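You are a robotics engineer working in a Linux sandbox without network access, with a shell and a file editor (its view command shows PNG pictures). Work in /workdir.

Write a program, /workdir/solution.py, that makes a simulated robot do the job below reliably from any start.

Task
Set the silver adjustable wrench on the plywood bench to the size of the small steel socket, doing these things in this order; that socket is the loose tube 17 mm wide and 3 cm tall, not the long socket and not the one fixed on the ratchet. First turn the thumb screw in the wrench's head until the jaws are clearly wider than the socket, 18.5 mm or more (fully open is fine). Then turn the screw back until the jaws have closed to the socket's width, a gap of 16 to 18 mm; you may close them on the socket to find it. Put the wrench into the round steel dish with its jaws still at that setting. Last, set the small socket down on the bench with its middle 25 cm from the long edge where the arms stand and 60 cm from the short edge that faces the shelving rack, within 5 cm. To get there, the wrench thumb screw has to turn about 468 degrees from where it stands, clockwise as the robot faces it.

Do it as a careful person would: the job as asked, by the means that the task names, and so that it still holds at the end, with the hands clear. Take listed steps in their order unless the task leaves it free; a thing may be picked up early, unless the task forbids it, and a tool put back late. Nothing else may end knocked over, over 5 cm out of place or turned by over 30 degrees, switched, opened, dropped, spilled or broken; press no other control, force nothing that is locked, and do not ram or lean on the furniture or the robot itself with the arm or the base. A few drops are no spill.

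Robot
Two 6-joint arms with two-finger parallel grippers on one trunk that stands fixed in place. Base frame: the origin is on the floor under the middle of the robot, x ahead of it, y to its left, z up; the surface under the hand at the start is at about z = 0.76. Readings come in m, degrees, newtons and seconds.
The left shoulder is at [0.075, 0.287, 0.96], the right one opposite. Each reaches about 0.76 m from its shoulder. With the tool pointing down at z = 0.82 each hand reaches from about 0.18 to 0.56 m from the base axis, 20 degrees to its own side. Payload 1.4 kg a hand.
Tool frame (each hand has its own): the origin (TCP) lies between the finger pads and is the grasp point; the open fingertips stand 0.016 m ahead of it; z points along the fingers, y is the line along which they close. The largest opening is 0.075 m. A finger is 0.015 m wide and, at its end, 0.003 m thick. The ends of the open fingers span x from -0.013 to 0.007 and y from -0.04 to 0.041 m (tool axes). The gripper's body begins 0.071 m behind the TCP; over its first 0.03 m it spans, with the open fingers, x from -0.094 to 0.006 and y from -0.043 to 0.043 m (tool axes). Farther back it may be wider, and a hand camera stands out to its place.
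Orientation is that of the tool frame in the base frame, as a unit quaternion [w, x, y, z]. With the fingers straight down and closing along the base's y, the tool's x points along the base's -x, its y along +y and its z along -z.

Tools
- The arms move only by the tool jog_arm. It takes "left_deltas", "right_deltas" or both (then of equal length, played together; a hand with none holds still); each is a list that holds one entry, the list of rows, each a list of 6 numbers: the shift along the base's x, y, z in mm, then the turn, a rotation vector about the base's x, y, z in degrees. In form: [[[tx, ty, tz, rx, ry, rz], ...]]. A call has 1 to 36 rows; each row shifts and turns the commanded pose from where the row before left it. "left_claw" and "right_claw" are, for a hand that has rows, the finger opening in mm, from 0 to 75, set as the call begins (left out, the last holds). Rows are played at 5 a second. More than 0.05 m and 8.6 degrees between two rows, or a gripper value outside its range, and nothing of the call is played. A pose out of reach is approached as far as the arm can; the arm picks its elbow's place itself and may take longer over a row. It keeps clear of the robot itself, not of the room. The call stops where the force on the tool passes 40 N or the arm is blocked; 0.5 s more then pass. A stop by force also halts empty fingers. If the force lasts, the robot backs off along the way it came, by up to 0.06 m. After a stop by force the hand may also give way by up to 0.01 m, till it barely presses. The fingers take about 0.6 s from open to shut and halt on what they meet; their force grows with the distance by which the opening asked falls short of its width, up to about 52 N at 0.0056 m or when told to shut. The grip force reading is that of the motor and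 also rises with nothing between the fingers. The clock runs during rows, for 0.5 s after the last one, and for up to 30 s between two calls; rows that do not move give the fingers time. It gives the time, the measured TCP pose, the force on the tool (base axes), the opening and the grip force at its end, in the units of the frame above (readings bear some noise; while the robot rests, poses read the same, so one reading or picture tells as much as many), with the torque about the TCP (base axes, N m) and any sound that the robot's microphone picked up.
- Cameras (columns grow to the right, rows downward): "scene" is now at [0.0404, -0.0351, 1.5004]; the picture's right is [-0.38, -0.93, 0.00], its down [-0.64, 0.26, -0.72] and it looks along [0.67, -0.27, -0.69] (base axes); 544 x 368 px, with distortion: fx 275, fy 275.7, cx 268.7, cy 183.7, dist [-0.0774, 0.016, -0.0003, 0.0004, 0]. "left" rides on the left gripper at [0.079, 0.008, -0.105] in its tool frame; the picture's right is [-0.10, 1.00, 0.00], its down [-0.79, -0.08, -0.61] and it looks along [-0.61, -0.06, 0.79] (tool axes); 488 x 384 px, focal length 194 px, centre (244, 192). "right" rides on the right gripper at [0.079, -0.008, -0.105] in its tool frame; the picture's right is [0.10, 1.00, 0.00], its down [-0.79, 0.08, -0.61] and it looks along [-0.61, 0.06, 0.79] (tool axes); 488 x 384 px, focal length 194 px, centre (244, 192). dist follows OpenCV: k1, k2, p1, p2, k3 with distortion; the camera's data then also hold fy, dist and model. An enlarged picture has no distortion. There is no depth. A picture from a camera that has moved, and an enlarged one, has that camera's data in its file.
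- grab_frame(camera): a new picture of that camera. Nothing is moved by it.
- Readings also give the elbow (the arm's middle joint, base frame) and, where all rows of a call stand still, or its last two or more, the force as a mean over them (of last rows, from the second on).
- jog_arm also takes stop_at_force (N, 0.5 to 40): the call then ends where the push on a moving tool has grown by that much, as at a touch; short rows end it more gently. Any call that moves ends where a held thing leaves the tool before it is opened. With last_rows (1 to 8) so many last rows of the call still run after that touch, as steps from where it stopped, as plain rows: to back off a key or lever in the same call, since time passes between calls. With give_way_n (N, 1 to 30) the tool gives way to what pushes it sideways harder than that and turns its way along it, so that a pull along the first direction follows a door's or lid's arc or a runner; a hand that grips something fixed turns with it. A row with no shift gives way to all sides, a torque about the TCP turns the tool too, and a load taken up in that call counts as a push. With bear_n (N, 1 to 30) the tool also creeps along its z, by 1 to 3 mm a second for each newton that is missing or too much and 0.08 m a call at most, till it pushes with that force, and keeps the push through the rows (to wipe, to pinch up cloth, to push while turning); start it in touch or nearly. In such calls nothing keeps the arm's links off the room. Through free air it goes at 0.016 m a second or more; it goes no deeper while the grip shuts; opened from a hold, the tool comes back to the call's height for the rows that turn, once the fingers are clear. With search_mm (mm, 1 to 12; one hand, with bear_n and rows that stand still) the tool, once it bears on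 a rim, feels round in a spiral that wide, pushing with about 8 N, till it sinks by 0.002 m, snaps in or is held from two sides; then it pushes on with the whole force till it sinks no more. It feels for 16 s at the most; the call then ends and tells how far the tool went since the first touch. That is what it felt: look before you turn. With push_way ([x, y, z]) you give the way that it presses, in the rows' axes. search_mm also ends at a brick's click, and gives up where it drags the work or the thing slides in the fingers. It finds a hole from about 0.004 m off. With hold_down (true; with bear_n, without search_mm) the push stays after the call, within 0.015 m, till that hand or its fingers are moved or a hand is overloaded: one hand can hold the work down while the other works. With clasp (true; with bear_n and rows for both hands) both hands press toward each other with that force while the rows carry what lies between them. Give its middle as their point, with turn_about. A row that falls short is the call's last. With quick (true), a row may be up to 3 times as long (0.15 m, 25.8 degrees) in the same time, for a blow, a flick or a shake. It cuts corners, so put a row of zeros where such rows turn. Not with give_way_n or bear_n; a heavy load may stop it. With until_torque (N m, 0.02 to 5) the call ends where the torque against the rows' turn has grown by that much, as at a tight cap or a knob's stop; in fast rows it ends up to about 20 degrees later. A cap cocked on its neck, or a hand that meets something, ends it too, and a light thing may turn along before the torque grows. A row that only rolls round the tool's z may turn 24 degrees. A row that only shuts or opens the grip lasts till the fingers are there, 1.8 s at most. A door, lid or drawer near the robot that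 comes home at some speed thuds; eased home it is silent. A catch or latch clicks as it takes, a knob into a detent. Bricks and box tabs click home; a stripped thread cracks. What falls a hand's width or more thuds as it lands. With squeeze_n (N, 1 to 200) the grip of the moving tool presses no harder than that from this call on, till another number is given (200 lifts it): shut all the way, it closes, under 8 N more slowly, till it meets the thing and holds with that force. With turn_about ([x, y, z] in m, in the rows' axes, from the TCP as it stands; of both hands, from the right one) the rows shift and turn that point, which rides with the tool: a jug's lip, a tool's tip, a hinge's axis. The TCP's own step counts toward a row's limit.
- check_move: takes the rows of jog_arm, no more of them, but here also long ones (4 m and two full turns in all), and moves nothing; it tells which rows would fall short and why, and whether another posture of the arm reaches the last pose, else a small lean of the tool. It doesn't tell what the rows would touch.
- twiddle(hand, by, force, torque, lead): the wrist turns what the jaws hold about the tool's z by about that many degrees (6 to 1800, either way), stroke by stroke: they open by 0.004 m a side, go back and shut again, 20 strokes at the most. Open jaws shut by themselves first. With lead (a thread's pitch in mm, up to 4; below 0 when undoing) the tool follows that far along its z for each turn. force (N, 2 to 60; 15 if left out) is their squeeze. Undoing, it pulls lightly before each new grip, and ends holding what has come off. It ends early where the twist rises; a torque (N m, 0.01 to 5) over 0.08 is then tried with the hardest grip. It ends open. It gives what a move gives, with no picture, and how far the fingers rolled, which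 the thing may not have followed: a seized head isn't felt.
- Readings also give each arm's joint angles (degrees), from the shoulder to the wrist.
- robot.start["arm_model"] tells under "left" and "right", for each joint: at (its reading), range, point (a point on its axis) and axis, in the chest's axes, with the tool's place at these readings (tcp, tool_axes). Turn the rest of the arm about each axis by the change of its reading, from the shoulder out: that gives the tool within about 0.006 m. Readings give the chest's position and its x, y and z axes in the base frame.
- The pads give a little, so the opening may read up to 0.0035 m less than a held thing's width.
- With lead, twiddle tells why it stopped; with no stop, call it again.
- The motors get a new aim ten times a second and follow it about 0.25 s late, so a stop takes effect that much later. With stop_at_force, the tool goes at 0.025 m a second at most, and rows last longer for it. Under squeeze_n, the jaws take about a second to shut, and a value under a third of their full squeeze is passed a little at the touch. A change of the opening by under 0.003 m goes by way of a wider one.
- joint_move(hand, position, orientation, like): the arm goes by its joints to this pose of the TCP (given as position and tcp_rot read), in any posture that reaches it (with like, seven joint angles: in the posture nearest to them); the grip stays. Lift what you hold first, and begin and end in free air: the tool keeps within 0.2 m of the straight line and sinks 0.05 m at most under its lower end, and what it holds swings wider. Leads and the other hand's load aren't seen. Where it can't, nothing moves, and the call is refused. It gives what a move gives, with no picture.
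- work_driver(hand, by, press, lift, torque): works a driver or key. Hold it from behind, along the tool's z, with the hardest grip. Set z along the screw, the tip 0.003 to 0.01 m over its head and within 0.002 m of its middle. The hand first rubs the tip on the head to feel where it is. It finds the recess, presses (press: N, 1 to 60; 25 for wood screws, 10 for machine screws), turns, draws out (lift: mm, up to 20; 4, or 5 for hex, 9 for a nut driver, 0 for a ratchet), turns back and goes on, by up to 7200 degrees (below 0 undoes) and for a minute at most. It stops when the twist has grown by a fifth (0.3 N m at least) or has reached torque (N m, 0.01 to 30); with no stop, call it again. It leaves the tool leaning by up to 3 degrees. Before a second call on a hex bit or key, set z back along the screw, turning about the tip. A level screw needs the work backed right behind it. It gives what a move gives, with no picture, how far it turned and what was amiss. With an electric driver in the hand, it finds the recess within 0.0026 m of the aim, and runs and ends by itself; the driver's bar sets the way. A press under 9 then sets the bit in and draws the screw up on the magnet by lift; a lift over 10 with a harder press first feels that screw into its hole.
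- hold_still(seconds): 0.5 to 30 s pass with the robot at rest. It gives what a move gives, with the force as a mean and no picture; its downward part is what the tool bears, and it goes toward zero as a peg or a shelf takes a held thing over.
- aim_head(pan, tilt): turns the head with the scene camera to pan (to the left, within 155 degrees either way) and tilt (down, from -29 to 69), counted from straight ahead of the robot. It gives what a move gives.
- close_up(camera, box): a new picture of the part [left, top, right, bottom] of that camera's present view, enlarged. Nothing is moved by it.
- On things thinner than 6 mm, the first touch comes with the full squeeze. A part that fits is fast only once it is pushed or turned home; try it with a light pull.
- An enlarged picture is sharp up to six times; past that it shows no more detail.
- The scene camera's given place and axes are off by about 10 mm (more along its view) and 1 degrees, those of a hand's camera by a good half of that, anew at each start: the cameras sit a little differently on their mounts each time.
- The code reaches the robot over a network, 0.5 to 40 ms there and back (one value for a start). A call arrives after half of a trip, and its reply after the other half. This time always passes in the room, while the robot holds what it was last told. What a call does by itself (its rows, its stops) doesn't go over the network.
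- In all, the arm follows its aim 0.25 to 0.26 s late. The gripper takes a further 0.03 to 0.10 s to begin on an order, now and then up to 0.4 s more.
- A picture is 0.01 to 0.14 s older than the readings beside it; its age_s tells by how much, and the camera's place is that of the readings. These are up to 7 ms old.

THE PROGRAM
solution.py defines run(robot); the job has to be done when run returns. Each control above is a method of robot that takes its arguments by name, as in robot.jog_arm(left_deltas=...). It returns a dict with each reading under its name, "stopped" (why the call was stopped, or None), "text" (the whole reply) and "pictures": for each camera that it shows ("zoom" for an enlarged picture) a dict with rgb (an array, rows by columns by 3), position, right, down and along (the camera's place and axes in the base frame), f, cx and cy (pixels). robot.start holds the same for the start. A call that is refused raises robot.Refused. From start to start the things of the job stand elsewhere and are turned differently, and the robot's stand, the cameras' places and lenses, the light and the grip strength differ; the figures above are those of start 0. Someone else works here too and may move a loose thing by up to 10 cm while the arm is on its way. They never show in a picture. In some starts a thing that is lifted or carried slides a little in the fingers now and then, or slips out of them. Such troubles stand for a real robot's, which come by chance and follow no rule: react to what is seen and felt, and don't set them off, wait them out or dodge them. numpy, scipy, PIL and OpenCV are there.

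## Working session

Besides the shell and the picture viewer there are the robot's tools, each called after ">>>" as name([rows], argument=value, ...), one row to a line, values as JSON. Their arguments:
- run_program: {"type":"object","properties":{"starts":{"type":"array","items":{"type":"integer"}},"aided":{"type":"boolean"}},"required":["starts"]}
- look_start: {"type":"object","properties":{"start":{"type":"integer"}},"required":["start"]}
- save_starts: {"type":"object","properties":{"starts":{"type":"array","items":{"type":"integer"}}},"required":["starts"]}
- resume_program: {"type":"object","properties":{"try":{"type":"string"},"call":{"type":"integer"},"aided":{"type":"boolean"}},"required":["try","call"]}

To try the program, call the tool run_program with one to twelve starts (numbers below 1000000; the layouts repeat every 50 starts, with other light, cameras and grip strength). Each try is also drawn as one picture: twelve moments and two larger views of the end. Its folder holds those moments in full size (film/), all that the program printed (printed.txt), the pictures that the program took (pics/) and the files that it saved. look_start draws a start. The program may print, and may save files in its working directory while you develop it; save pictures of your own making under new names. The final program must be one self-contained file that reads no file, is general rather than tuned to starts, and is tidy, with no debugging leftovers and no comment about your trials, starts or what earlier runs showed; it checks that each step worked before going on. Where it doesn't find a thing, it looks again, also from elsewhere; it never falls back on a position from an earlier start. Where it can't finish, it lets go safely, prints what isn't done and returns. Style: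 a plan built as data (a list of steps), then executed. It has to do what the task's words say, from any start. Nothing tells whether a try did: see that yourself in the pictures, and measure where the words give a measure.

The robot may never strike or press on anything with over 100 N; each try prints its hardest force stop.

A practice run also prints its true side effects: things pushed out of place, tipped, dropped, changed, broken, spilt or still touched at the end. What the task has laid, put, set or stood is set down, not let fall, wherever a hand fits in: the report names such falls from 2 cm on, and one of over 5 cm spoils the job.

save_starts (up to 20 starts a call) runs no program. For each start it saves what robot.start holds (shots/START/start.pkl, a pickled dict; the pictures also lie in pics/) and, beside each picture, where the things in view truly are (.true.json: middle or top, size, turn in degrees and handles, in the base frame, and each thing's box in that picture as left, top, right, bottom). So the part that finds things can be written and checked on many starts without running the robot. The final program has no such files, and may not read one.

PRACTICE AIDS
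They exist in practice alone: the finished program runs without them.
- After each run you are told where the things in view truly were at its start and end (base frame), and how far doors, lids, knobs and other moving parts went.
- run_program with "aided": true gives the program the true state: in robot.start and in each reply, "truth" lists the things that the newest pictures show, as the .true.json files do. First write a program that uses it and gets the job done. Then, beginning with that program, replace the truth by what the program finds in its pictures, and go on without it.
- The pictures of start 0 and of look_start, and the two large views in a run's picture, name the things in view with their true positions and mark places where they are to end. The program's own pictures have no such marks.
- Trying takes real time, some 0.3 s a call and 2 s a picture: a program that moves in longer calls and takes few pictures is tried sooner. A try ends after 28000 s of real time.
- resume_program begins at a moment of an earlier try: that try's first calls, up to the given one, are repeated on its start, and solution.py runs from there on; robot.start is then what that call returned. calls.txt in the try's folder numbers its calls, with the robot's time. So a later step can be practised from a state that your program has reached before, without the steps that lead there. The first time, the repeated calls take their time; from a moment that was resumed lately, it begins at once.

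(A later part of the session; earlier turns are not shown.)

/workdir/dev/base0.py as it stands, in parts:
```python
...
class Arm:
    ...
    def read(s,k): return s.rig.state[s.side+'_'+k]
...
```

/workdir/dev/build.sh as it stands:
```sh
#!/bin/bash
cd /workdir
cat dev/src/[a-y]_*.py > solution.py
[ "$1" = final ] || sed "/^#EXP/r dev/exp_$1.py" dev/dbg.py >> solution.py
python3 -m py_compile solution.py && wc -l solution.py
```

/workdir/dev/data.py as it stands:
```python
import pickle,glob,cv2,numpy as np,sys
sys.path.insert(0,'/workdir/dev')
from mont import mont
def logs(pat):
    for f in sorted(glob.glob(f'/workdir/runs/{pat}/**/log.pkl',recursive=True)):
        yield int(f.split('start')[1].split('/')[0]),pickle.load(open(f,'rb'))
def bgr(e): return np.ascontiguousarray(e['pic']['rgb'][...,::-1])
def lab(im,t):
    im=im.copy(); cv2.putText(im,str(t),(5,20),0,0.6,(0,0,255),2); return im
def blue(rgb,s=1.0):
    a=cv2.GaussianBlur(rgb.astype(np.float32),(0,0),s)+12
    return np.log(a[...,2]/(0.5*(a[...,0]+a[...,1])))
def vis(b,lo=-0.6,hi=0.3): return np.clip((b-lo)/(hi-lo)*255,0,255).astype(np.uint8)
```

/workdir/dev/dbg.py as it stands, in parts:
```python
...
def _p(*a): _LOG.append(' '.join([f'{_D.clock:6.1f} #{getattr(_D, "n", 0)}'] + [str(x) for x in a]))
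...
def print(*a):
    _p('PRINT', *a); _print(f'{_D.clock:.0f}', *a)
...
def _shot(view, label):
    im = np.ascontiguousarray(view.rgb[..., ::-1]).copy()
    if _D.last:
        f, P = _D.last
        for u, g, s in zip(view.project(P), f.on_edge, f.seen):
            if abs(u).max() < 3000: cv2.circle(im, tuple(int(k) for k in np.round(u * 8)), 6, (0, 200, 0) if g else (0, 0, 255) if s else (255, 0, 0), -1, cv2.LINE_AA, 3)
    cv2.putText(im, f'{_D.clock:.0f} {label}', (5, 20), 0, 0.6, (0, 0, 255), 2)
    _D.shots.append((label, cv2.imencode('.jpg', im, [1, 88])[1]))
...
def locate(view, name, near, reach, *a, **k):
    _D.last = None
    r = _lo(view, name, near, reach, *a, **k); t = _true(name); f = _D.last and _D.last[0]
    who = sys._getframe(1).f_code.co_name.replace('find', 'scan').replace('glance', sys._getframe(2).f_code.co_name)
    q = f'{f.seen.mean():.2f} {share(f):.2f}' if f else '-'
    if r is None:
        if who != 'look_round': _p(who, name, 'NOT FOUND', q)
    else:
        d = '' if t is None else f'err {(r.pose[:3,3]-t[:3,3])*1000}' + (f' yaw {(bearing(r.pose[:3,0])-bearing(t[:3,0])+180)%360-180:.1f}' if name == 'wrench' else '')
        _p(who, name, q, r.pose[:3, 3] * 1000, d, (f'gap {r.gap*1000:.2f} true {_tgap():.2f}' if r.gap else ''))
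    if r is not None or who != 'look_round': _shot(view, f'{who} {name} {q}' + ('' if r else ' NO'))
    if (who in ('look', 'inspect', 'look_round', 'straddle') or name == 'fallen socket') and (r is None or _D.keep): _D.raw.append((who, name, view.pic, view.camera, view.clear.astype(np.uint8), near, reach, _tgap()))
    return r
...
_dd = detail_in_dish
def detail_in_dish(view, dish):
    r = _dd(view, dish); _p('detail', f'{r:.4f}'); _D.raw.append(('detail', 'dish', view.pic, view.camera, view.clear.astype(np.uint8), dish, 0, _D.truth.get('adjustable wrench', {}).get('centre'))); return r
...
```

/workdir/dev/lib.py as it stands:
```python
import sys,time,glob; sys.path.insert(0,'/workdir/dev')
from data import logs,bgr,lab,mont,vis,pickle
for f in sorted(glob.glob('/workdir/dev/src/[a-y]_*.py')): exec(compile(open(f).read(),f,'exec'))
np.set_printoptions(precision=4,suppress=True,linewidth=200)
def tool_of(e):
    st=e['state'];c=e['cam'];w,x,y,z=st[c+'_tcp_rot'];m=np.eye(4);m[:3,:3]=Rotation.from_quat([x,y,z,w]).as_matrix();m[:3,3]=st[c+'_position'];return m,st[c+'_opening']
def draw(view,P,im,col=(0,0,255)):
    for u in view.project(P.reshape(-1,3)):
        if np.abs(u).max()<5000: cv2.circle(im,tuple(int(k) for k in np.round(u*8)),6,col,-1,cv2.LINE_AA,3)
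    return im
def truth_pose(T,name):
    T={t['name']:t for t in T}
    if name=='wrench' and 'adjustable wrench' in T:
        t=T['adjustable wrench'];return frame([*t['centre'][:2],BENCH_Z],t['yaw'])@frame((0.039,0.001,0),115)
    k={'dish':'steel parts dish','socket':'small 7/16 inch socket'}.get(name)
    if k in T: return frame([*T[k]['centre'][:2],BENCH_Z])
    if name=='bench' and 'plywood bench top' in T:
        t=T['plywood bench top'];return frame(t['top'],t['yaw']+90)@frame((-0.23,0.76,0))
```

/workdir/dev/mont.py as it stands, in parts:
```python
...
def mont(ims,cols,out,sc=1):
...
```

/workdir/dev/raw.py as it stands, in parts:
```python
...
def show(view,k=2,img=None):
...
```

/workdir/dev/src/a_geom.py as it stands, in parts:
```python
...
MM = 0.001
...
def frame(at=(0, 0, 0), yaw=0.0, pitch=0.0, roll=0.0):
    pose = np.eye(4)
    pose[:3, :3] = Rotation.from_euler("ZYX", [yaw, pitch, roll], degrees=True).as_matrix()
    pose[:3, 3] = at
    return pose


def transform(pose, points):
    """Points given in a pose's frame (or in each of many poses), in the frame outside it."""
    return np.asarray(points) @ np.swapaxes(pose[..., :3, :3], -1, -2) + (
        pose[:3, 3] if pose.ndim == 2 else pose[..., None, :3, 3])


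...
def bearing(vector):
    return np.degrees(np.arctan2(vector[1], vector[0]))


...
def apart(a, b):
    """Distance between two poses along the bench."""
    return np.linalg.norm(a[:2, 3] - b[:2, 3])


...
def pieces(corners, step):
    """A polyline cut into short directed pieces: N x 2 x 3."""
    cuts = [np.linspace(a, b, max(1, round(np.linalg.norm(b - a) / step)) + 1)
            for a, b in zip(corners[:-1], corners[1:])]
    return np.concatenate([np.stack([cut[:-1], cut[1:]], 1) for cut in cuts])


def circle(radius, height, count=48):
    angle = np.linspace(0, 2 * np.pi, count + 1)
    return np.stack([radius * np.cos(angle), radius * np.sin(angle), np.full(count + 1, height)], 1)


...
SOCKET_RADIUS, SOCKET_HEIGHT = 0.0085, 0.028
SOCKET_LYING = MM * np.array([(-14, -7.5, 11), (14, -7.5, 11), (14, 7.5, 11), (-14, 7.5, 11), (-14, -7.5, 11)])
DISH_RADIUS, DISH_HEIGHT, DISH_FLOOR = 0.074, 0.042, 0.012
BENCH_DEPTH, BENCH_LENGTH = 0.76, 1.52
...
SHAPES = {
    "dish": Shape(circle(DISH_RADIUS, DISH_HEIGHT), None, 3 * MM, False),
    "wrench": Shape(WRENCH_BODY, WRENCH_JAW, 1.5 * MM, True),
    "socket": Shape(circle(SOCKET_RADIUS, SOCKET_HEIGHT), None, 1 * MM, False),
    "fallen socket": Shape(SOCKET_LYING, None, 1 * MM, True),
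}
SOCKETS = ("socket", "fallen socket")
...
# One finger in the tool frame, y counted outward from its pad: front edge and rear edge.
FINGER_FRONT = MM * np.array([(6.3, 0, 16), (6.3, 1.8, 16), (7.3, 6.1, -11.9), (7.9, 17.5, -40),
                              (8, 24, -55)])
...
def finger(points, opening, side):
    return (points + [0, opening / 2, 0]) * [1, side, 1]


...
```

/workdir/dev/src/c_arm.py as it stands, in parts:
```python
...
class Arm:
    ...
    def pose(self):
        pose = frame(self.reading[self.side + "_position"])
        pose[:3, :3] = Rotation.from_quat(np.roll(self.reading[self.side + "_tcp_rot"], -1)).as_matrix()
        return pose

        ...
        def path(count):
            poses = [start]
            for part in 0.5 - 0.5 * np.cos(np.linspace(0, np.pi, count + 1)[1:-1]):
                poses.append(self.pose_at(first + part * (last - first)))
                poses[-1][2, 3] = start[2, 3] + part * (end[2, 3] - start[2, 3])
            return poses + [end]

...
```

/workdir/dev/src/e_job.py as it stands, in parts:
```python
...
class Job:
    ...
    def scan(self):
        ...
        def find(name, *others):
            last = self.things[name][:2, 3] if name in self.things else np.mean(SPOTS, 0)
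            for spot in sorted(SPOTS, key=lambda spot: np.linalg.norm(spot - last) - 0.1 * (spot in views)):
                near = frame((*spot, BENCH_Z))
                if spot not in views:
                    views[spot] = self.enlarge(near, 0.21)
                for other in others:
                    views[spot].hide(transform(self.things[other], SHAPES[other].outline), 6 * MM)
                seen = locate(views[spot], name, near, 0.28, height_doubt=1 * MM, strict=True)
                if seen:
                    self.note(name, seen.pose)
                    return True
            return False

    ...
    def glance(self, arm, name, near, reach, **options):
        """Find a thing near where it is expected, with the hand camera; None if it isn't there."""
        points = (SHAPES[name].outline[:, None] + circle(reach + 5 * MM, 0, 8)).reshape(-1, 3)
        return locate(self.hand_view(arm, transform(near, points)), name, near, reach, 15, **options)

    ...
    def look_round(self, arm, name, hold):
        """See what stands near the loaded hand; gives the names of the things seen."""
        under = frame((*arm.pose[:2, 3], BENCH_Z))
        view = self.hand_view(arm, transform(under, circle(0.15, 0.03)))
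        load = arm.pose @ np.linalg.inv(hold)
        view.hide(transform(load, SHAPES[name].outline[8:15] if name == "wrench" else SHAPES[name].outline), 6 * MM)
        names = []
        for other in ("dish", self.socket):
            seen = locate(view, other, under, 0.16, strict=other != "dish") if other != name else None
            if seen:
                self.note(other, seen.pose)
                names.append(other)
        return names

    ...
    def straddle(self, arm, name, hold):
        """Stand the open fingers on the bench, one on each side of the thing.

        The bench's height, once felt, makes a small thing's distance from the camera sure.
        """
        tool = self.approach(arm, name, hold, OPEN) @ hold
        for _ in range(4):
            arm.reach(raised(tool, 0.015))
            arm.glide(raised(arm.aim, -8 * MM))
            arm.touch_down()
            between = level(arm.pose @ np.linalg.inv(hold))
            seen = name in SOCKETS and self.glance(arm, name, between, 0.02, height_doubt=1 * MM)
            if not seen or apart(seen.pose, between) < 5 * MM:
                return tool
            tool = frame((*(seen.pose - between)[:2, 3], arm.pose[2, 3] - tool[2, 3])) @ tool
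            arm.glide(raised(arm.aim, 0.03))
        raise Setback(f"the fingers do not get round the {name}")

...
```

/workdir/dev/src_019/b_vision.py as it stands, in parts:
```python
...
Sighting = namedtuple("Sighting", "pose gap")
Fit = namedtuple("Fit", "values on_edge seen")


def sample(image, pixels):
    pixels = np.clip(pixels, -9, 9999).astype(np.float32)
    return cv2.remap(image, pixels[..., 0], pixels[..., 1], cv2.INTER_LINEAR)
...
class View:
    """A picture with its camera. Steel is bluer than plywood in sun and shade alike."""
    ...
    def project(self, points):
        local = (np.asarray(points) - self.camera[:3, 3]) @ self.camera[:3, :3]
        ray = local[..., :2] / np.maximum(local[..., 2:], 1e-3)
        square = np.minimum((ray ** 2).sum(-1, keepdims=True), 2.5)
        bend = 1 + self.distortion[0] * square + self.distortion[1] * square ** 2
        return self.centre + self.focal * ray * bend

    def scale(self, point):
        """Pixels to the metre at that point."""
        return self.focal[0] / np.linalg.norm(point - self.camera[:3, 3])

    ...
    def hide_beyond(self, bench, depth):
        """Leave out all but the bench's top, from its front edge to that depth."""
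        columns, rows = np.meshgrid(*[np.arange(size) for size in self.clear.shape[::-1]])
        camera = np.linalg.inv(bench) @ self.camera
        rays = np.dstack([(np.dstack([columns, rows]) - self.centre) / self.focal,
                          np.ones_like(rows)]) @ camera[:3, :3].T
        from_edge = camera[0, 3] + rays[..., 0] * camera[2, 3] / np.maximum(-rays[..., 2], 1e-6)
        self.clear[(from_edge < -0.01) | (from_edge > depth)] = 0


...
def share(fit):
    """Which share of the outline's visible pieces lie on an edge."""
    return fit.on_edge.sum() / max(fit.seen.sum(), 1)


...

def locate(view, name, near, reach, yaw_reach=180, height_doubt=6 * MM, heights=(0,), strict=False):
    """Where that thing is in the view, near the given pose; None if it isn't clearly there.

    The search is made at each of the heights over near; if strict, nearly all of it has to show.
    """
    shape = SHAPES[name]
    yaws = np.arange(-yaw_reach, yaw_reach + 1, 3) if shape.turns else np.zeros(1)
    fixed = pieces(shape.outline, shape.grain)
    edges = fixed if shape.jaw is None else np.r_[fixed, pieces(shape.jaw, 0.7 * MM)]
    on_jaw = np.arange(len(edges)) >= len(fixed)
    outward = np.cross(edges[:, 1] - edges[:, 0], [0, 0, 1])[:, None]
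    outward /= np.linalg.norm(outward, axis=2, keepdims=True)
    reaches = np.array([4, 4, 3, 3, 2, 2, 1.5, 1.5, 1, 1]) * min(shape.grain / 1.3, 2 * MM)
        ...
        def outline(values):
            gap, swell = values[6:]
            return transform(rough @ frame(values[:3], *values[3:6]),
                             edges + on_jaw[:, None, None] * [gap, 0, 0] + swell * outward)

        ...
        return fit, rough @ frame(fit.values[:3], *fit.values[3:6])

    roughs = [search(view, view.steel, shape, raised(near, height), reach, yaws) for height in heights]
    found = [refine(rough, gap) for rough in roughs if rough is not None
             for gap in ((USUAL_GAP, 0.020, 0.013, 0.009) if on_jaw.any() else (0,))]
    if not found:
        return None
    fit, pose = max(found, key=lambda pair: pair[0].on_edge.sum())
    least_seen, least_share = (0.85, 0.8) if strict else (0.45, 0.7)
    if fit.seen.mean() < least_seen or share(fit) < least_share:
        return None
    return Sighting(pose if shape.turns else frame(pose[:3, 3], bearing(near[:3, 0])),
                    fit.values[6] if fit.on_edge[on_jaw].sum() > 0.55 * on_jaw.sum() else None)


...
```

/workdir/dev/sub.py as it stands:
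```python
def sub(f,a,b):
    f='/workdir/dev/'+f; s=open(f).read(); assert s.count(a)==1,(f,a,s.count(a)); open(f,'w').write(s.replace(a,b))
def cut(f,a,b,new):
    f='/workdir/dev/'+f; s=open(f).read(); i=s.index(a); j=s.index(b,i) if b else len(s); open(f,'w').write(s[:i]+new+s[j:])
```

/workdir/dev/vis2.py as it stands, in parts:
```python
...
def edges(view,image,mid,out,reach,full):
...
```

View /workdir/dev/m.png

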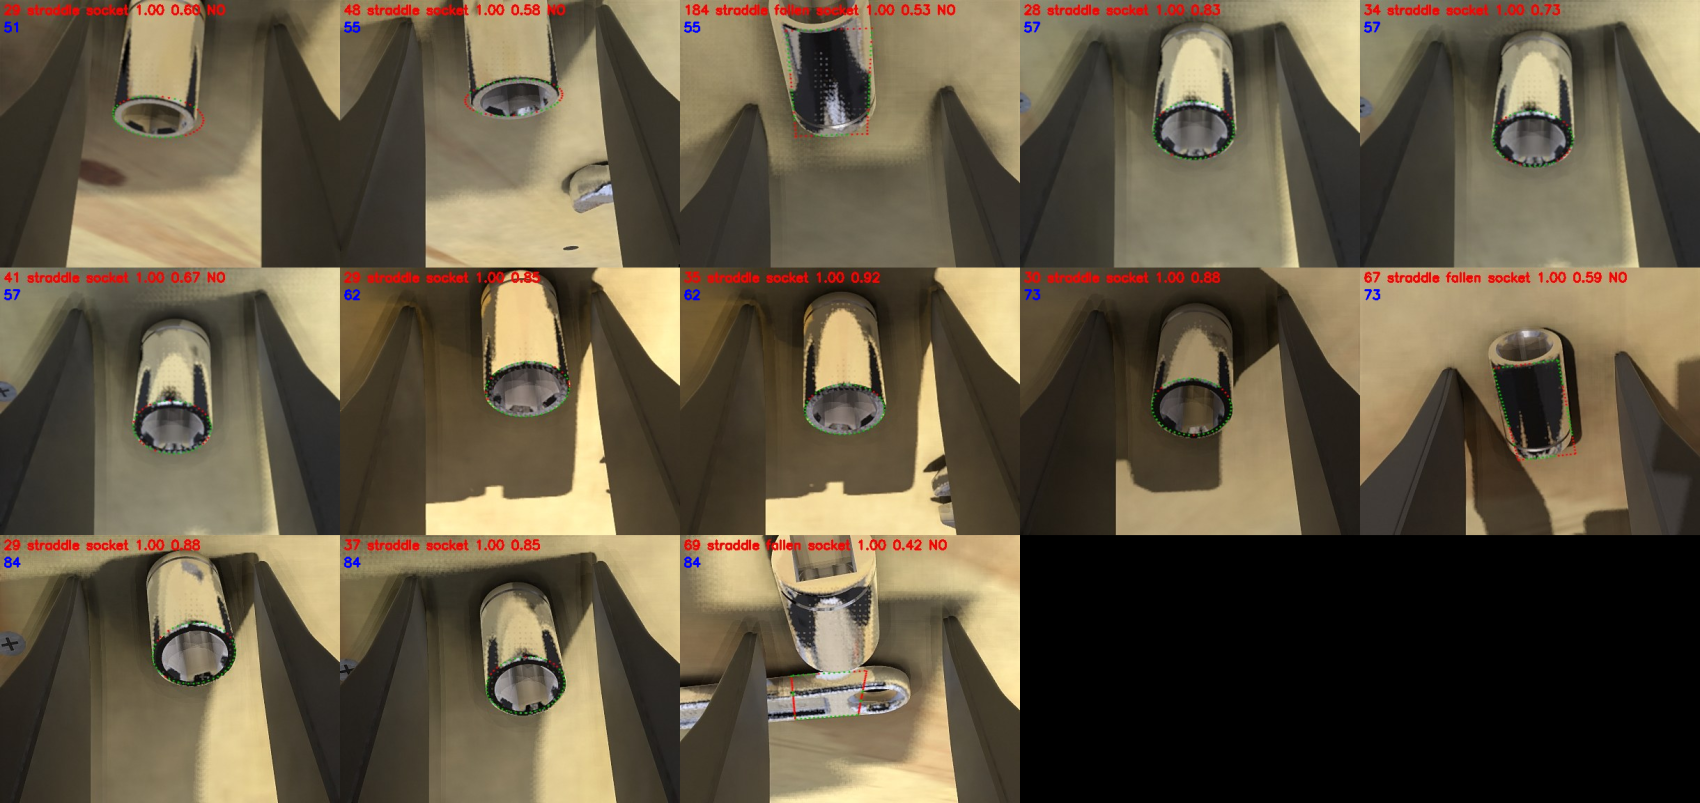

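```bash
cd /workdir/dev; cat > /tmp/e.py <<'E'
import sys; sys.path.insert(0,'/workdir/dev')
from sub import sub,cut
cut('src/a_geom.py','SOCKET_LYING =','DISH_RADIUS, DISH_HEIGHT,','''# On a socket that lies along x, only the upper quarter of its side mirrors the sky and not the bench.
SOCKET_LYING = np.array([(end * SOCKET_HEIGHT / 2, end * SOCKET_RADIUS * np.sin(angle),
                          SOCKET_RADIUS * (1 + np.cos(angle)))
                         for end in (1, -1, 1) for angle in np.radians([-45, -22, 0, 22, 45])])[:11]
''')
E
python3 /tmp/e.py
cat > t12.py <<'E'
import sys; sys.path.insert(0,'/workdir/dev')
from lib import *
# usage: t12.py RUNGLOB who name 'options' [show]
glb,who,name,opts=sys.argv[1:5]; ims=[]
last=[None]
_fo=fit_outline
def fit_outline(view,image,outline,*a):
    f=_fo(view,image,outline,*a)
    if last[0] is None or f.on_edge.sum()>last[0][0].on_edge.sum(): last[0]=(f,outline(f.values).mean(1))
    return f
for f in sorted(glob.glob(f'/workdir/runs/{glb}/shots.pkl')):
    R=[r for r in pickle.load(open(f,'rb'))[1] if r[0]==who and r[1]==name]
    R=eval('R['+(sys.argv[5] if len(sys.argv)>5 else ':')+']')
    for _,_,pic,cam,clear,near,reach,_ in R:
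        v=View(pic); v.camera=cam; v.clear=clear.astype(np.float32); out=f.split('start')[1][:-10].ljust(5)
        for o in eval(opts):
            last[0]=None; o=dict(o); yr=o.pop('yr',15)
            r=locate(v,name,near,reach,yr,**o)
            if last[0] is None: out+=' | -'; continue
            ft,P=last[0]
            c=(P.mean(0)-transform(near,pieces(SHAPES[name].outline,SHAPES[name].grain).mean(1)).mean(0))@near[:3,:3]*1000
            out+=f' | {"ok" if r else "NO"} {share(ft):.2f} {c[0]:6.1f}{c[1]:6.1f}{c[2]:6.1f} sw{ft.values[7]*1000:5.2f}'
        print(out)
        if last[0] is None: continue
        im=np.ascontiguousarray(pic['rgb'][...,::-1]).copy(); draw(v,P[ft.on_edge],im,(0,200,0)); draw(v,P[~ft.on_edge],im); cv2.putText(im,out[:5]+f'{share(ft):.2f}',(5,25),0,0.8,(255,0,0),2); ims.append(cv2.resize(im,(488,int(im.shape[0]*488/im.shape[1]))))
n=len(ims);cols=3 if n<=6 else 4 if n<=12 else 5 if n<=20 else 6
mont(ims[:30],cols,'/workdir/dev/m.png',min(1,1700/cols/488))
E
python3 t12.py '021_*' straddle socket '[dict(height_doubt=.001),dict(height_doubt=.003),dict(height_doubt=.006,heights=(-.003,)),dict(height_doubt=.003,heights=(0,-.004))]'; python3 t12.py '021_*' straddle 'fallen socket' '[dict(height_doubt=.001),dict(height_doubt=.003)]';  python3 t12.py '021_*' look 'fallen socket' '[dict(height_doubt=.003),dict(height_doubt=.006)]' 0:14:2
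```

```text
51    | - | - | - | -
55    | - | - | - | -
57    | - | - | - | -
57    | - | - | - | -
57    | - | - | - | -
62    | - | - | - | -
62    | - | - | - | -
73    | - | - | - | -
84    | - | - | - | -
84    | - | - | - | -
55    | - | -
57    | - | -
73    | - | -
84    | - | -
84    | - | -
51    | - | -
51    | - | -
51    | - | -
51    | - | -
51    | - | -
51    | - | -
51    | - | -
55    | - | -
55    | - | -
55    | - | -
55    | - | -
55    | - | -
55    | - | -
55    | - | -
57    | - | -
57    | - | -
57    | - | -
57    | - | -
57    | - | -
57    | - | -
57    | - | -
73    | - | -
84    | - | -
84    | - | -
84    | - | -Traceback (most recent call last):
  File "/workdir/dev/t12.py", line 27, in <module>
    mont(ims[:30],cols,'/workdir/dev/m.png',min(1,1700/cols/488))
    ~~~~^^^^^^^^^^^^^^^^^^^^^^^^^^^^^^^^^^^^^^^^^^^^^^^^^^^^^^^^^
  File "/workdir/dev/mont.py", line 3, in mont
    h=max(i.shape[0] for i in ims);w=max(i.shape[1] for i in ims)
ValueError: max() iterable argument is empty
Traceback (most recent call last):
  File "/workdir/dev/t12.py", line 27, in <module>
    mont(ims[:30],cols,'/workdir/dev/m.png',min(1,1700/cols/488))
    ~~~~^^^^^^^^^^^^^^^^^^^^^^^^^^^^^^^^^^^^^^^^^^^^^^^^^^^^^^^^^
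  File "/workdir/dev/mont.py", line 3, in mont
    h=max(i.shape[0] for i in ims);w=max(i.shape[1] for i in ims)
ValueError: max() iterable argument is empty
Traceback (most recent call last):
  File "/workdir/dev/t12.py", line 27, in <module>
    mont(ims[:30],cols,'/workdir/dev/m.png',min(1,1700/cols/488))
    ~~~~^^^^^^^^^^^^^^^^^^^^^^^^^^^^^^^^^^^^^^^^^^^^^^^^^^^^^^^^^
  File "/workdir/dev/mont.py", line 3, in mont
    h=max(i.shape[0] for i in ims);w=max(i.shape[1] for i in ims)
ValueError: max() iterable argument is empty
```

```bash
cd /workdir/dev; sed -i 's/^from lib import \*/exec(open("\/workdir\/dev\/lib.py").read())/' t12.py
python3 t12.py '021_*' straddle socket '[dict(height_doubt=.001),dict(height_doubt=.003),dict(height_doubt=.006,heights=(-.003,)),dict(height_doubt=.003,heights=(0,-.004))]'; python3 t12.py '021_*' straddle 'fallen socket' '[dict(height_doubt=.001),dict(height_doubt=.003)]';  python3 t12.py '021_*' look 'fallen socket' '[dict(height_doubt=.003),dict(height_doubt=.006)]' 0:14:2
```

```text
51    | NO 0.60  -13.1  -3.2  -0.4 sw-0.25 | ok 0.75   -6.7  -4.0  -3.9 sw-0.40 | ok 0.75   -0.9  -4.1  -7.1 sw-0.19 | ok 0.75   -6.7  -4.0  -3.9 sw-0.40
55    | NO 0.58  -20.3   7.6  -0.5 sw-0.24 | ok 0.75  -14.5   5.9  -3.2 sw-0.25 | ok 0.73  -10.2   4.6  -5.1 sw-0.08 | ok 0.75  -14.5   5.9  -3.2 sw-0.25
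57    | ok 0.83   -6.3   1.5  -0.9 sw-0.79 | ok 0.85   -3.1   1.1  -4.4 sw-0.50 | ok 0.85    0.3   0.6  -8.2 sw-0.18 | ok 0.85   -3.1   1.1  -4.4 sw-0.50
57    | ok 0.73   -4.0   1.2  -0.8 sw-0.73 | ok 0.71   -0.8   0.7  -4.2 sw-0.47 | ok 0.73    3.0   0.1  -8.1 sw-0.18 | ok 0.71   -0.8   0.7  -4.2 sw-0.47
57    | NO 0.67    1.2   0.4  -0.8 sw-0.73 | ok 0.73    4.6  -0.1  -4.1 sw-0.48 | NO 0.69    8.8  -0.6  -8.2 sw-0.20 | ok 0.73    4.6  -0.1  -4.1 sw-0.48
62    | ok 0.85   -9.2   3.7  -0.8 sw-0.66 | ok 0.88   -5.8   3.8  -3.7 sw-0.40 | ok 0.88   -2.2   3.8  -6.7 sw-0.14 | ok 0.88   -5.8   3.8  -3.7 sw-0.40
62    | ok 0.92   -3.1  -0.8  -0.8 sw-0.73 | ok 0.92    0.9  -0.9  -3.9 sw-0.44 | ok 0.92    4.6  -1.1  -6.8 sw-0.16 | ok 0.92    0.9  -0.9  -3.9 sw-0.44
73    | ok 0.88   -3.0  -1.2  -0.8 sw-0.77 | ok 0.88   -0.7   0.5  -4.1 sw-0.52 | ok 0.88    2.3   2.8  -8.5 sw-0.21 | ok 0.88   -0.7   0.5  -4.1 sw-0.52
84    | ok 0.88   -8.8   5.6  -0.7 sw-0.68 | ok 0.88   -6.3   5.6  -3.6 sw-0.45 | ok 0.88   -3.0   5.5  -7.5 sw-0.16 | ok 0.88   -6.3   5.6  -3.6 sw-0.45
84    | ok 0.85   -0.7   3.4  -0.8 sw-0.77 | ok 0.85    2.3   3.3  -4.0 sw-0.53 | ok 0.79    6.3   3.1  -8.3 sw-0.22 | ok 0.85    2.3   3.3  -4.0 sw-0.53
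55    | NO 0.29   20.0   1.9   0.1 sw 0.09 | NO 0.29   20.6   1.8   0.6 sw 0.06
57    | NO 0.69  -11.2   0.1  -0.2 sw 0.15 | ok 0.70  -10.7   0.1  -0.9 sw 0.17
73    | NO 0.65    7.9   1.8  -0.0 sw 0.50 | NO 0.68    8.3   1.7   0.5 sw 0.48
84    | NO 0.38  -12.8  -7.9  -0.2 sw-0.12 | NO 0.39  -10.2  -8.0  -1.2 sw-0.13
84    | NO 0.62  -14.3   0.3  -0.2 sw-0.10 | NO 0.62  -13.5   0.2  -1.0 sw-0.07
51    | ok 0.80   13.7 -21.7  -0.4 sw 0.12 | ok 0.80   13.3 -21.8  -0.8 sw 0.14
51    | ok 0.85   13.0 -22.5  -0.8 sw 0.06 | ok 0.86   12.0 -22.6  -1.8 sw 0.09
51    | ok 0.89   15.6 -21.8  -1.9 sw-0.07 | ok 0.90   14.4 -22.2  -4.7 sw 0.00
51    | ok 0.76    2.9   0.5  -0.8 sw 0.13 | ok 0.75    2.3   0.4  -1.9 sw 0.17
51    | ok 0.85    3.2   0.9  -0.4 sw 0.20 | ok 0.85    2.9   0.9  -1.0 sw 0.22
51    | ok 0.79   18.4   9.2   0.5 sw 0.19 | ok 0.76   19.1   9.2   0.9 sw 0.17
51    | ok 0.90   15.4  -7.0  -1.5 sw 0.20 | ok 0.91   14.6  -7.1  -3.6 sw 0.27
55    | ok 0.82    8.7   0.2   1.9 sw 0.26 | ok 0.84   11.0   0.1   4.3 sw 0.18
55    | ok 0.84    0.4  -0.5   3.0 sw 0.72 | ok 0.82    3.8  -0.7   6.0 sw 0.55
55    | ok 0.90   -1.7  -1.3   1.9 sw 0.63 | ok 0.90    0.7  -1.4   4.3 sw 0.52
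55    | ok 0.94    9.5   0.5   1.6 sw 0.30 | ok 0.94   11.5   0.4   3.7 sw 0.21
55    | ok 0.78    9.4  -0.3   4.4 sw 0.47 | ok 0.76   14.0  -0.6   8.4 sw 0.25
55    | ok 0.82   10.9  -1.0   2.0 sw 0.29 | ok 0.80   13.2  -1.1   4.6 sw 0.17
55    | ok 0.88    0.3  -0.5   2.7 sw 0.68 | ok 0.86    3.3  -0.7   5.4 sw 0.53
57    | ok 0.93   -2.2  -3.6  -1.4 sw-0.22 | ok 0.91   -0.4  -3.8  -3.1 sw-0.14
57    | ok 0.82  -15.5   0.3  -2.2 sw-0.32 | ok 0.82  -14.4   0.0  -5.0 sw-0.23
57    | NO 0.30   10.9   2.5  -0.6 sw-0.11 | NO 0.30   10.0   2.5  -1.3 sw-0.08
57    | NO 0.38    7.4   1.9  -0.6 sw-0.16 | NO 0.40    6.5   1.8  -1.4 sw-0.12
57    | NO 0.40   10.6   2.1  -0.1 sw-0.04 | NO 0.35   10.4   2.1  -0.1 sw-0.05
57    | NO 0.31   11.2   2.4   0.0 sw 0.00 | NO 0.31   11.2   2.4  -0.0 sw-0.02
57    | NO 0.35   10.9   2.9  -0.8 sw-0.19 | NO 0.35    9.7   2.9  -1.8 sw-0.16
73    | ok 0.82   -2.8  -2.6  -1.9 sw-0.56 | ok 0.85   -4.2  -2.5  -4.8 sw-0.48
84    | ok 0.84    2.6  11.2  -0.2 sw-0.35 | ok 0.84    2.8  11.2  -0.4 sw-0.34
84    | ok 0.82   -3.7   1.6   0.9 sw 0.00 | ok 0.81   -4.7   1.7   1.7 sw-0.04
84    | ok 0.93  -18.9  -4.5  -0.4 sw 0.65 | ok 0.93  -18.7  -4.6  -0.8 sw 0.67
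```

```bash
cd /workdir/dev; cat > /tmp/v.py <<'E'
exec(open("/workdir/dev/lib.py").read())
ims=[]
for s,who,i in (('62','straddle',1),('73','straddle',0),('62','look',1),('73','look',1)):
    R=[r for r in pickle.load(open(f'/workdir/runs/021_start{s}/shots.pkl','rb'))[1] if r[0]==who and r[1]=='socket']
    _,_,pic,cam,clear,near,reach,_=R[i]
    v=View(pic); v.camera=cam; v.clear=clear.astype(np.float32)
    r=locate(v,'socket',near,reach,15,height_doubt=.001)
    c=v.project(transform(r.pose,[(0,0,0.018)]))[0]; h=0.024*v.scale(r.pose[:3,3]+[0,0,.02]); k=400/h
    im=cv2.warpAffine(pic['rgb'][...,::-1].copy(),np.array([[k,0,400-k*c[0]],[0,k,400-k*c[1]]]),(800,800),flags=cv2.INTER_CUBIC)
    for P in (transform(r.pose,circle(SOCKET_RADIUS,SOCKET_HEIGHT)),transform(r.pose,circle(SOCKET_RADIUS,0))):
        for u in v.project(P): cv2.circle(im,tuple(((u-c)*k+400).round().astype(int).tolist()),2,(0,0,255),-1)
    ims.append(im)
mont(ims,4,'/workdir/dev/m.png',0.55)
E
python3 /tmp/v.py
```

```text
(no output)
```

View /workdir/dev/m.png

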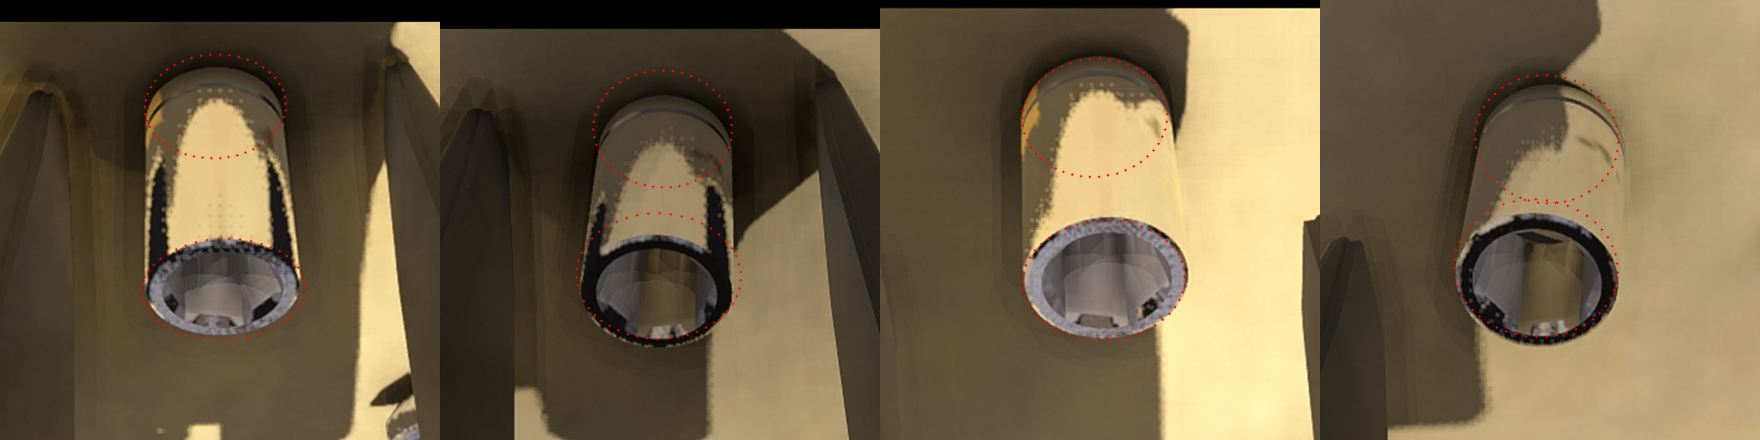

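```bash
cd /workdir; grep -h " feel " runs/01[6-9]*/log.txt | sed 's/.*feel //' | tr -d '[]' | awk '{printf "%s %s; ", substr($1,1,1), $4} END{print ""}'; grep -h "fingers \(left\|right\) True" runs/01[6-9]*/log.txt runs/021*/log.txt | sed 's/.*fingers //' | tr -d '[]' | python3 -c "
import sys,numpy as np
R=[l.split() for l in sys.stdin]
for s in ('left','right'):
    A=np.array([r[2:] for r in R if r[0]==s],float); print(s,len(A),A.mean(0).round(1),A.std(0).round(1))"
```

```text
r -2.4; r -0.3; r 0.; r -0.5; r -0.2; r -2.; l -5.6; r -2.7; r -4.4; l -5.8; l -2.5; l -4.3; l -4.9; l -4.4; r -1.6; r -1.5; l -2.7; r -2.5; l -3.1; l -3.3; l 0.8; l -0.1; l -0.3; r -2.5; r 0.2; r -1.3; r -3.3; r -1.2; l -2.3; l -1.9; r -1.7; r -1.; r -3.; r -4.6; r -1.4; l -1.8; r -2.3; r -0.5; r -1.9; r -1.2; r -0.8; 
left 47 [-1.5 -2.6  5.3] [2.8 3.1 6.6]
right 47 [ 2.2 -1.2  4.8] [3.  3.7 5.9]
```

```bash
cd /workdir/dev; python3 t12.py '021_start57' scan 'fallen socket' '[dict(height_doubt=.001,strict=True,yr=180)]' '0:30' | awk '{printf "%s %s; ", $3,$4} END{print ""}'
```

```text
ok 0.95; ok 1.00; ok 1.00; ok 0.97; ok 0.95; ok 0.89; ok 0.86; ok 0.86; ok 0.96; NO 0.24; NO 0.12; NO 0.89; NO 0.79; NO 0.29; NO 0.20; NO 0.60; NO 0.62; NO 0.81; ok 0.82; ok 0.93; ok 0.91; ok 0.94; ok 0.93; ok 0.86; NO 0.23; NO 0.25; NO 0.29; NO 0.76; NO 0.83; NO 0.29; 
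```

View /workdir/dev/m.png

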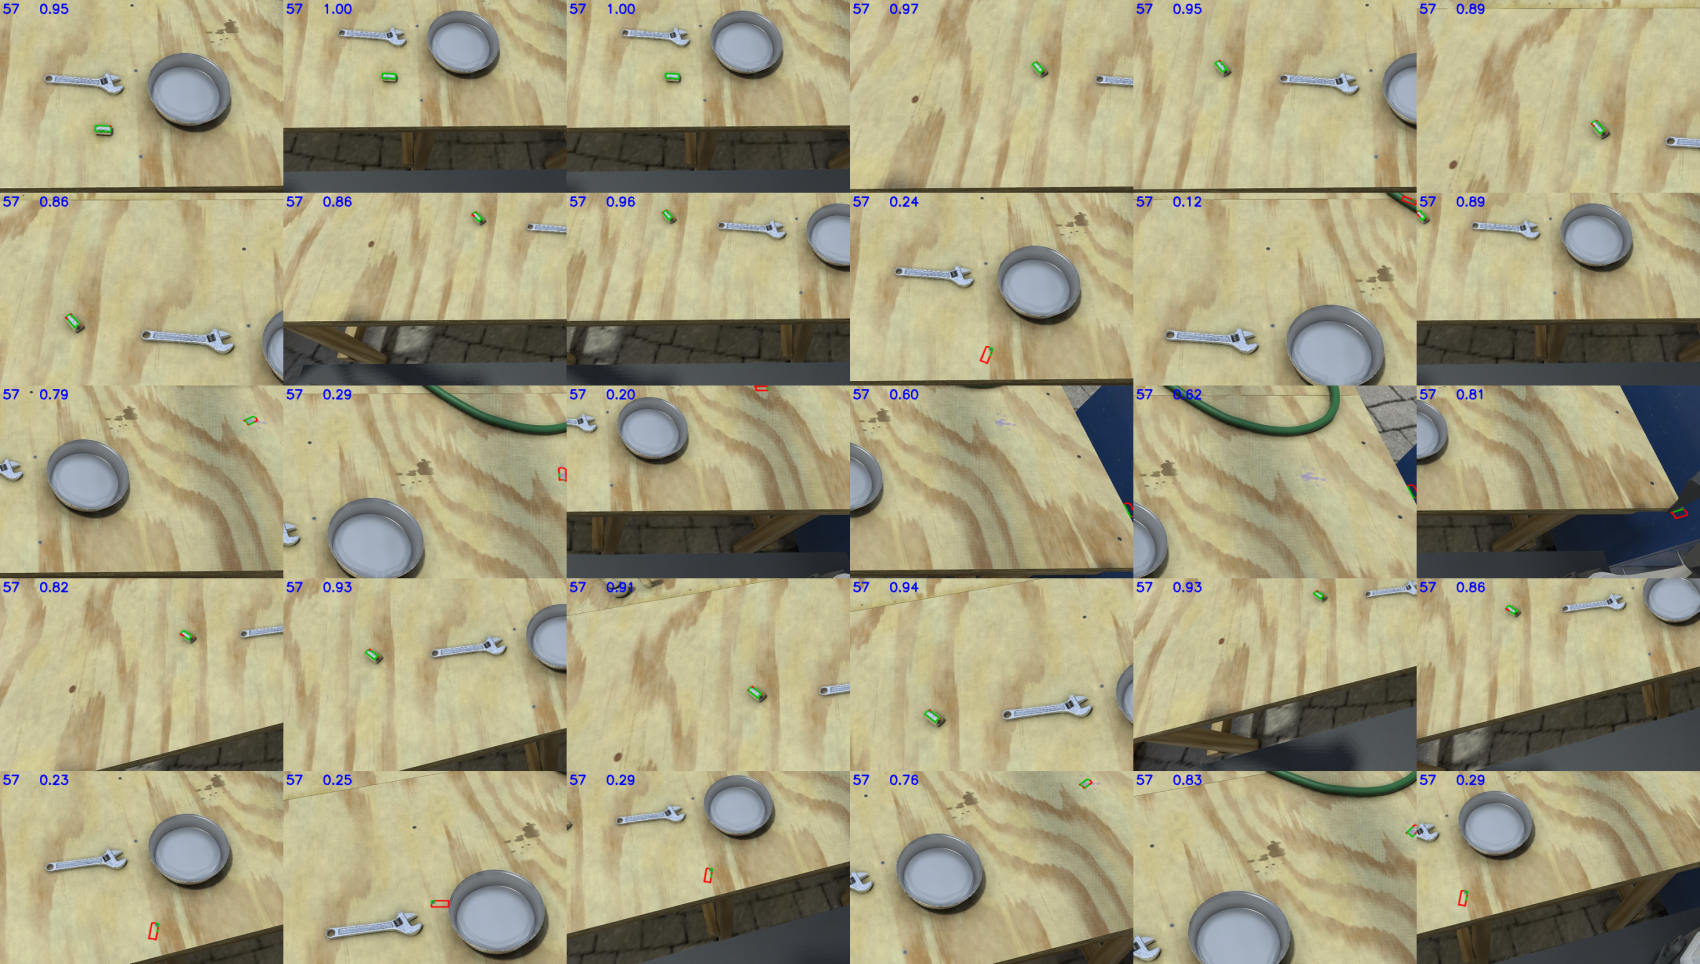

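```bash
cd /workdir/dev; cat > /tmp/e.py <<'E'
import sys; sys.path.insert(0,'/workdir/dev')
from sub import sub,cut
sub('src/a_geom.py','''    return (points + [0, opening / 2, 0]) * [1, side, 1]''','''    return (points + [0, opening / 2 + PAD, 0]) * [1, side, 1]''')
sub('src/a_geom.py','''FINGER_FRONT = MM''','''PAD = 0.6 * MM
FINGER_FRONT = MM''')
sub('src/b_vision.py','''        from_edge = camera[0, 3] + rays[..., 0] * camera[2, 3] / np.maximum(-rays[..., 2], 1e-6)
        self.clear[(from_edge < -0.01) | (from_edge > depth)] = 0
''','''        spots = camera[:2, 3] + rays[..., :2] * camera[2, 3] / np.maximum(-rays[..., 2:], 1e-6)
        self.clear[((spots < [-0.01, -BENCH_LENGTH]) | (spots > [depth, 0])).any(2)] = 0
''')
sub('src/b_vision.py','''heights=(0,), strict=False):
    """Where that thing is in the view, near the given pose; None if it isn't clearly there.

    The search is made at each of the heights over near; if strict, nearly all of it has to show.
    """''','''heights=(0,), proof=FAIR):
    """Where that thing is in the view, near the given pose; None if it isn't clearly there.

    The search is made at each of the heights over near.
    """''')
cut('src/b_vision.py','''    least_seen, least_share =''','''def detail_in_dish''','''    if fit.seen.mean() < proof.seen or share(fit) < proof.on_edge:
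        return None
    if not shape.turns:
        rim = [0, 0, shape.outline[0, 2]]
        pose = frame(transform(pose, rim) - rim, bearing(near[:3, 0]))
    return Sighting(pose, fit.values[6] if fit.on_edge[on_jaw].sum() > 0.55 * on_jaw.sum() else None)


''')
sub('src/b_vision.py','''Fit = namedtuple("Fit", "values on_edge seen")
''','''Fit = namedtuple("Fit", "values on_edge seen")
# The share of an outline that has to show, and the share of that which has to lie on edges.
Proof = namedtuple("Proof", "seen on_edge")
STRICT, FAIR, LENIENT = Proof(0.85, 0.8), Proof(0.45, 0.7), Proof(0.45, 0.6)
''')
sub('src/e_job.py','height_doubt=1 * MM, strict=True)','height_doubt=1 * MM, proof=STRICT)')
sub('src/e_job.py','''            seen = locate(view, other, under, 0.16, strict=other != "dish") if other != name else None
''','''            seen = other != name and locate(view, other, under, 0.16, proof=FAIR if other == "dish" else STRICT)
''')
sub('src/e_job.py','''            seen = name in SOCKETS and self.glance(arm, name, between, 0.02, height_doubt=1 * MM)
            if not seen or apart(seen.pose, between) < 5 * MM:
''','''            seen = name == "socket" and self.glance(arm, name, between, 0.025, height_doubt=3 * MM, proof=LENIENT)
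            if not seen or apart(seen.pose, between) < 6 * MM:
''')
sub('src/e_job.py','''        The bench's height, once felt, makes a small thing's distance from the camera sure.
''','''        A standing socket would shoot out of a grip that is off its middle, so that is checked.
''')
sub('dbg.py',"""    if r is not None or who != 'look_round': _shot(""","""    if r is not None and who == 'straddle': _p('   straddle off', (np.linalg.inv(near) @ r.pose)[:3, 3] * 1000)
    if r is not None or who != 'look_round': _shot(""")
E
python3 /tmp/e.py; ./build.sh drop
```

```text
1285 solution.py
```

>>> run_program(starts=[55,51,57,84,96], aided=true)

```text
start 55: the program ran to its end; ended at 125 s after 123 calls; force stops 0; side effects: none; picture: runs/022_start55/film.png
truly, at the start (base frame, m): adjustable wrench middle [0.622, 0.029, 0.765], turned -72.0 degrees; steel parts dish middle [0.451, -0.19, 0.781], turned -45.0 degrees; small 7/16 inch socket middle [0.51, -0.021, 0.774], turned -61.0 degrees; plywood bench top top [0.55, 0.06, 0.76], turned -90.0 degrees
truly, at the end (base frame, m): adjustable wrench middle [0.622, 0.029, 0.765], turned -72.0 degrees; steel parts dish middle [0.451, -0.19, 0.781], turned -45.0 degrees; small 7/16 inch socket middle [0.551, 0.201, 0.769], turned -95.0 degrees; plywood bench top top [0.55, 0.06, 0.76], turned -90.0 degrees
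truly, parts that move: wrench thumb screw turns from 0 (shut) to 2276 (open) degrees: 1657.1 at the start, 1657.1 to 1657.1 on the way, 1657.1 at the end; wrench sliding jaw slides from 0 (shut) to 22 (open) mm: 15.7 at the start, 15.7 to 15.7 on the way, 15.7 at the end; ratchet square drive turns from 0 (shut) to 360 (open) degrees: -0 at the start, -0 to -0 on the way, -0 at the end
30 Setback while trying to set the socket down at its place: the place is out of the left arm's reach
72 Setback while trying to set the socket down at its place: the socket is not in the fingers
122 Done.

start 51: the program ran to its end; ended at 267 s after 393 calls; force stops 0; side effects: small 7/16 inch socket was let fall 3 cm into its place; picture: runs/022_start51/film.png
truly, at the start (base frame, m): adjustable wrench middle [0.425, 0.044, 0.765], turned -17.0 degrees; steel parts dish middle [0.593, -0.191, 0.781], turned 61.0 degrees; small 7/16 inch socket middle [0.546, -0.075, 0.774], turned 24.0 degrees; plywood bench top top [0.559, 0.078, 0.76], turned -45.0 degrees
truly, at the end (base frame, m): adjustable wrench middle [0.425, 0.044, 0.765], turned -17.0 degrees; steel parts dish middle [0.649, -0.186, 0.781], turned 61.0 degrees; small 7/16 inch socket middle [0.422, 0.063, 0.772], turned 21.0 degrees; plywood bench top top [0.559, 0.078, 0.76], turned -45.0 degrees; short 5/8 inch socket middle [0.484, 0.636, 0.802], turned -45.0 degrees; deep 9/16 inch socket middle [0.53, 0.603, 0.792], turned -33.0 degrees; ratchet wrench middle [0.49, 0.706, 0.771], turned 85.0 degrees
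truly, parts that move: wrench thumb screw turns from 0 (shut) to 2276 (open) degrees: 1657.1 at the start, 1657.1 to 1657.1 on the way, 1657.1 at the end; wrench sliding jaw slides from 0 (shut) to 22 (open) mm: 15.7 at the start, 15.7 to 15.7 on the way, 15.7 at the end; ratchet square drive turns from 0 (shut) to 360 (open) degrees: -0 at the start, -0 to -0 on the way, -0 at the end
50 Setback while trying to set the socket down at its place: the socket is not in the fingers
79 Setback while trying to set the socket down at its place: the socket was not found
112 Setback while trying to set the socket down at its place: the socket was not found
141 Setback while trying to set the socket down at its place: the socket was not found
171 Setback while trying to set the socket down at its place: the socket was not found
202 Setback while trying to set the socket down at its place: the socket was not found
232 Setback while trying to set the socket down at its place: the socket was not found
265 Setback while trying to set the socket down at its place: the socket was not found
265 Not done: set the socket down at its place; take the hands away

start 57: the program ran to its end; ended at 86 s after 65 calls; force stops 0; side effects: none; picture: runs/022_start57/film.png
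truly, at the start (base frame, m): adjustable wrench middle [0.475, 0.031, 0.765], turned -98.0 degrees; steel parts dish middle [0.438, -0.16, 0.781], turned -157.0 degrees; small 7/16 inch socket middle [0.312, -0.021, 0.774], turned -128.0 degrees; plywood bench top top [0.5, 0.06, 0.76], turned -90.0 degrees; wrench sliding jaw middle [0.479, -0.027, 0.766], slid to 0.0157 (shut 0.0, open 0.022)
truly, at the end (base frame, m): adjustable wrench middle [0.475, 0.031, 0.765], turned -98.0 degrees; steel parts dish middle [0.438, -0.16, 0.781], turned -157.0 degrees; small 7/16 inch socket middle [0.507, 0.224, 0.774], turned -89.0 degrees; plywood bench top top [0.5, 0.06, 0.76], turned -90.0 degrees
truly, parts that move: wrench sliding jaw slides from 0 (shut) to 22 (open) mm: 15.7 at the start, 15.7 to 15.7 on the way, 15.7 at the end; wrench thumb screw turns from 0 (shut) to 2276 (open) degrees: 1657.1 at the start, 1657.1 to 1657.1 on the way, 1657.1 at the end
39 Setback while trying to set the socket down at its place: the socket is not in the fingers
85 Done.

start 84: the program ran to its end; ended at 104 s after 109 calls; force stops 0; side effects: none; picture: runs/022_start84/film.png
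truly, at the start (base frame, m): wrench thumb screw middle [0.307, 0.014, 0.765], turned to 1657.1 degrees (shut 0.0, open 2276.0); adjustable wrench middle [0.338, 0.038, 0.765], turned -143.0 degrees; steel parts dish middle [0.446, -0.204, 0.781], turned -47.0 degrees; small 7/16 inch socket middle [0.257, -0.076, 0.774], turned -107.0 degrees; plywood bench top top [0.45, 0.01, 0.76], turned -90.0 degrees; wrench sliding jaw middle [0.299, -0.006, 0.766], slid to 0.0157 (shut 0.0, open 0.022)
truly, at the end (base frame, m): wrench thumb screw middle [0.307, 0.014, 0.765], turned to 1657.1 degrees (shut 0.0, open 2276.0); adjustable wrench middle [0.338, 0.038, 0.765], turned -143.0 degrees; steel parts dish middle [0.446, -0.204, 0.781], turned -47.0 degrees; small 7/16 inch socket middle [0.462, 0.162, 0.768], turned 90.0 degrees; plywood bench top top [0.45, 0.01, 0.76], turned -90.0 degrees
truly, parts that move: wrench thumb screw turns from 0 (shut) to 2276 (open) degrees: 1657.1 at the start, 1657.1 to 1657.1 on the way, 1657.1 at the end; wrench sliding jaw slides from 0 (shut) to 22 (open) mm: 15.7 at the start, 15.6 to 15.7 on the way, 15.6 at the end; ratchet square drive turns from 0 (shut) to 360 (open) degrees: -0 at the start, -0 to -0 on the way, -0 at the end
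47 Setback while trying to set the socket down at its place: the socket is not in the fingers
102 Done.

start 96: the program ran to its end; ended at 179 s after 157 calls; force stops 0; side effects: none; picture: runs/022_start96/film.png
truly, at the start (base frame, m): adjustable wrench middle [0.566, -0.005, 0.765], turned -74.0 degrees; steel parts dish middle [0.561, -0.219, 0.781], turned 107.0 degrees; small 7/16 inch socket middle [0.311, -0.129, 0.774], turned 68.0 degrees; plywood bench top top [0.5, 0.01, 0.76], turned -90.0 degrees
truly, at the end (base frame, m): adjustable wrench middle [0.566, -0.005, 0.765], turned -74.0 degrees; steel parts dish middle [0.561, -0.219, 0.781], turned 107.0 degrees; small 7/16 inch socket middle [0.518, 0.153, 0.768], turned -18.0 degrees; plywood bench top top [0.5, 0.01, 0.76], turned -90.0 degrees
truly, parts that move: wrench thumb screw turns from 0 (shut) to 2276 (open) degrees: 1657.1 at the start, 1657.1 to 1657.1 on the way, 1657.1 at the end; wrench sliding jaw slides from 0 (shut) to 22 (open) mm: 15.7 at the start, 15.7 to 15.7 on the way, 15.7 at the end
48 Setback while trying to set the socket down at its place: the socket is not in the fingers
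106 Setback while trying to set the socket down at its place: the socket is not where it was
124 Setback while trying to set the socket down at its place: the socket is not where it was
143 Setback while trying to set the socket down at its place: the socket is not where it was
158 Setback while trying to set the socket down at its place: the socket is not where it was
171 Setback while trying to set the socket down at its place: the socket is not where it was
177 Done.
```

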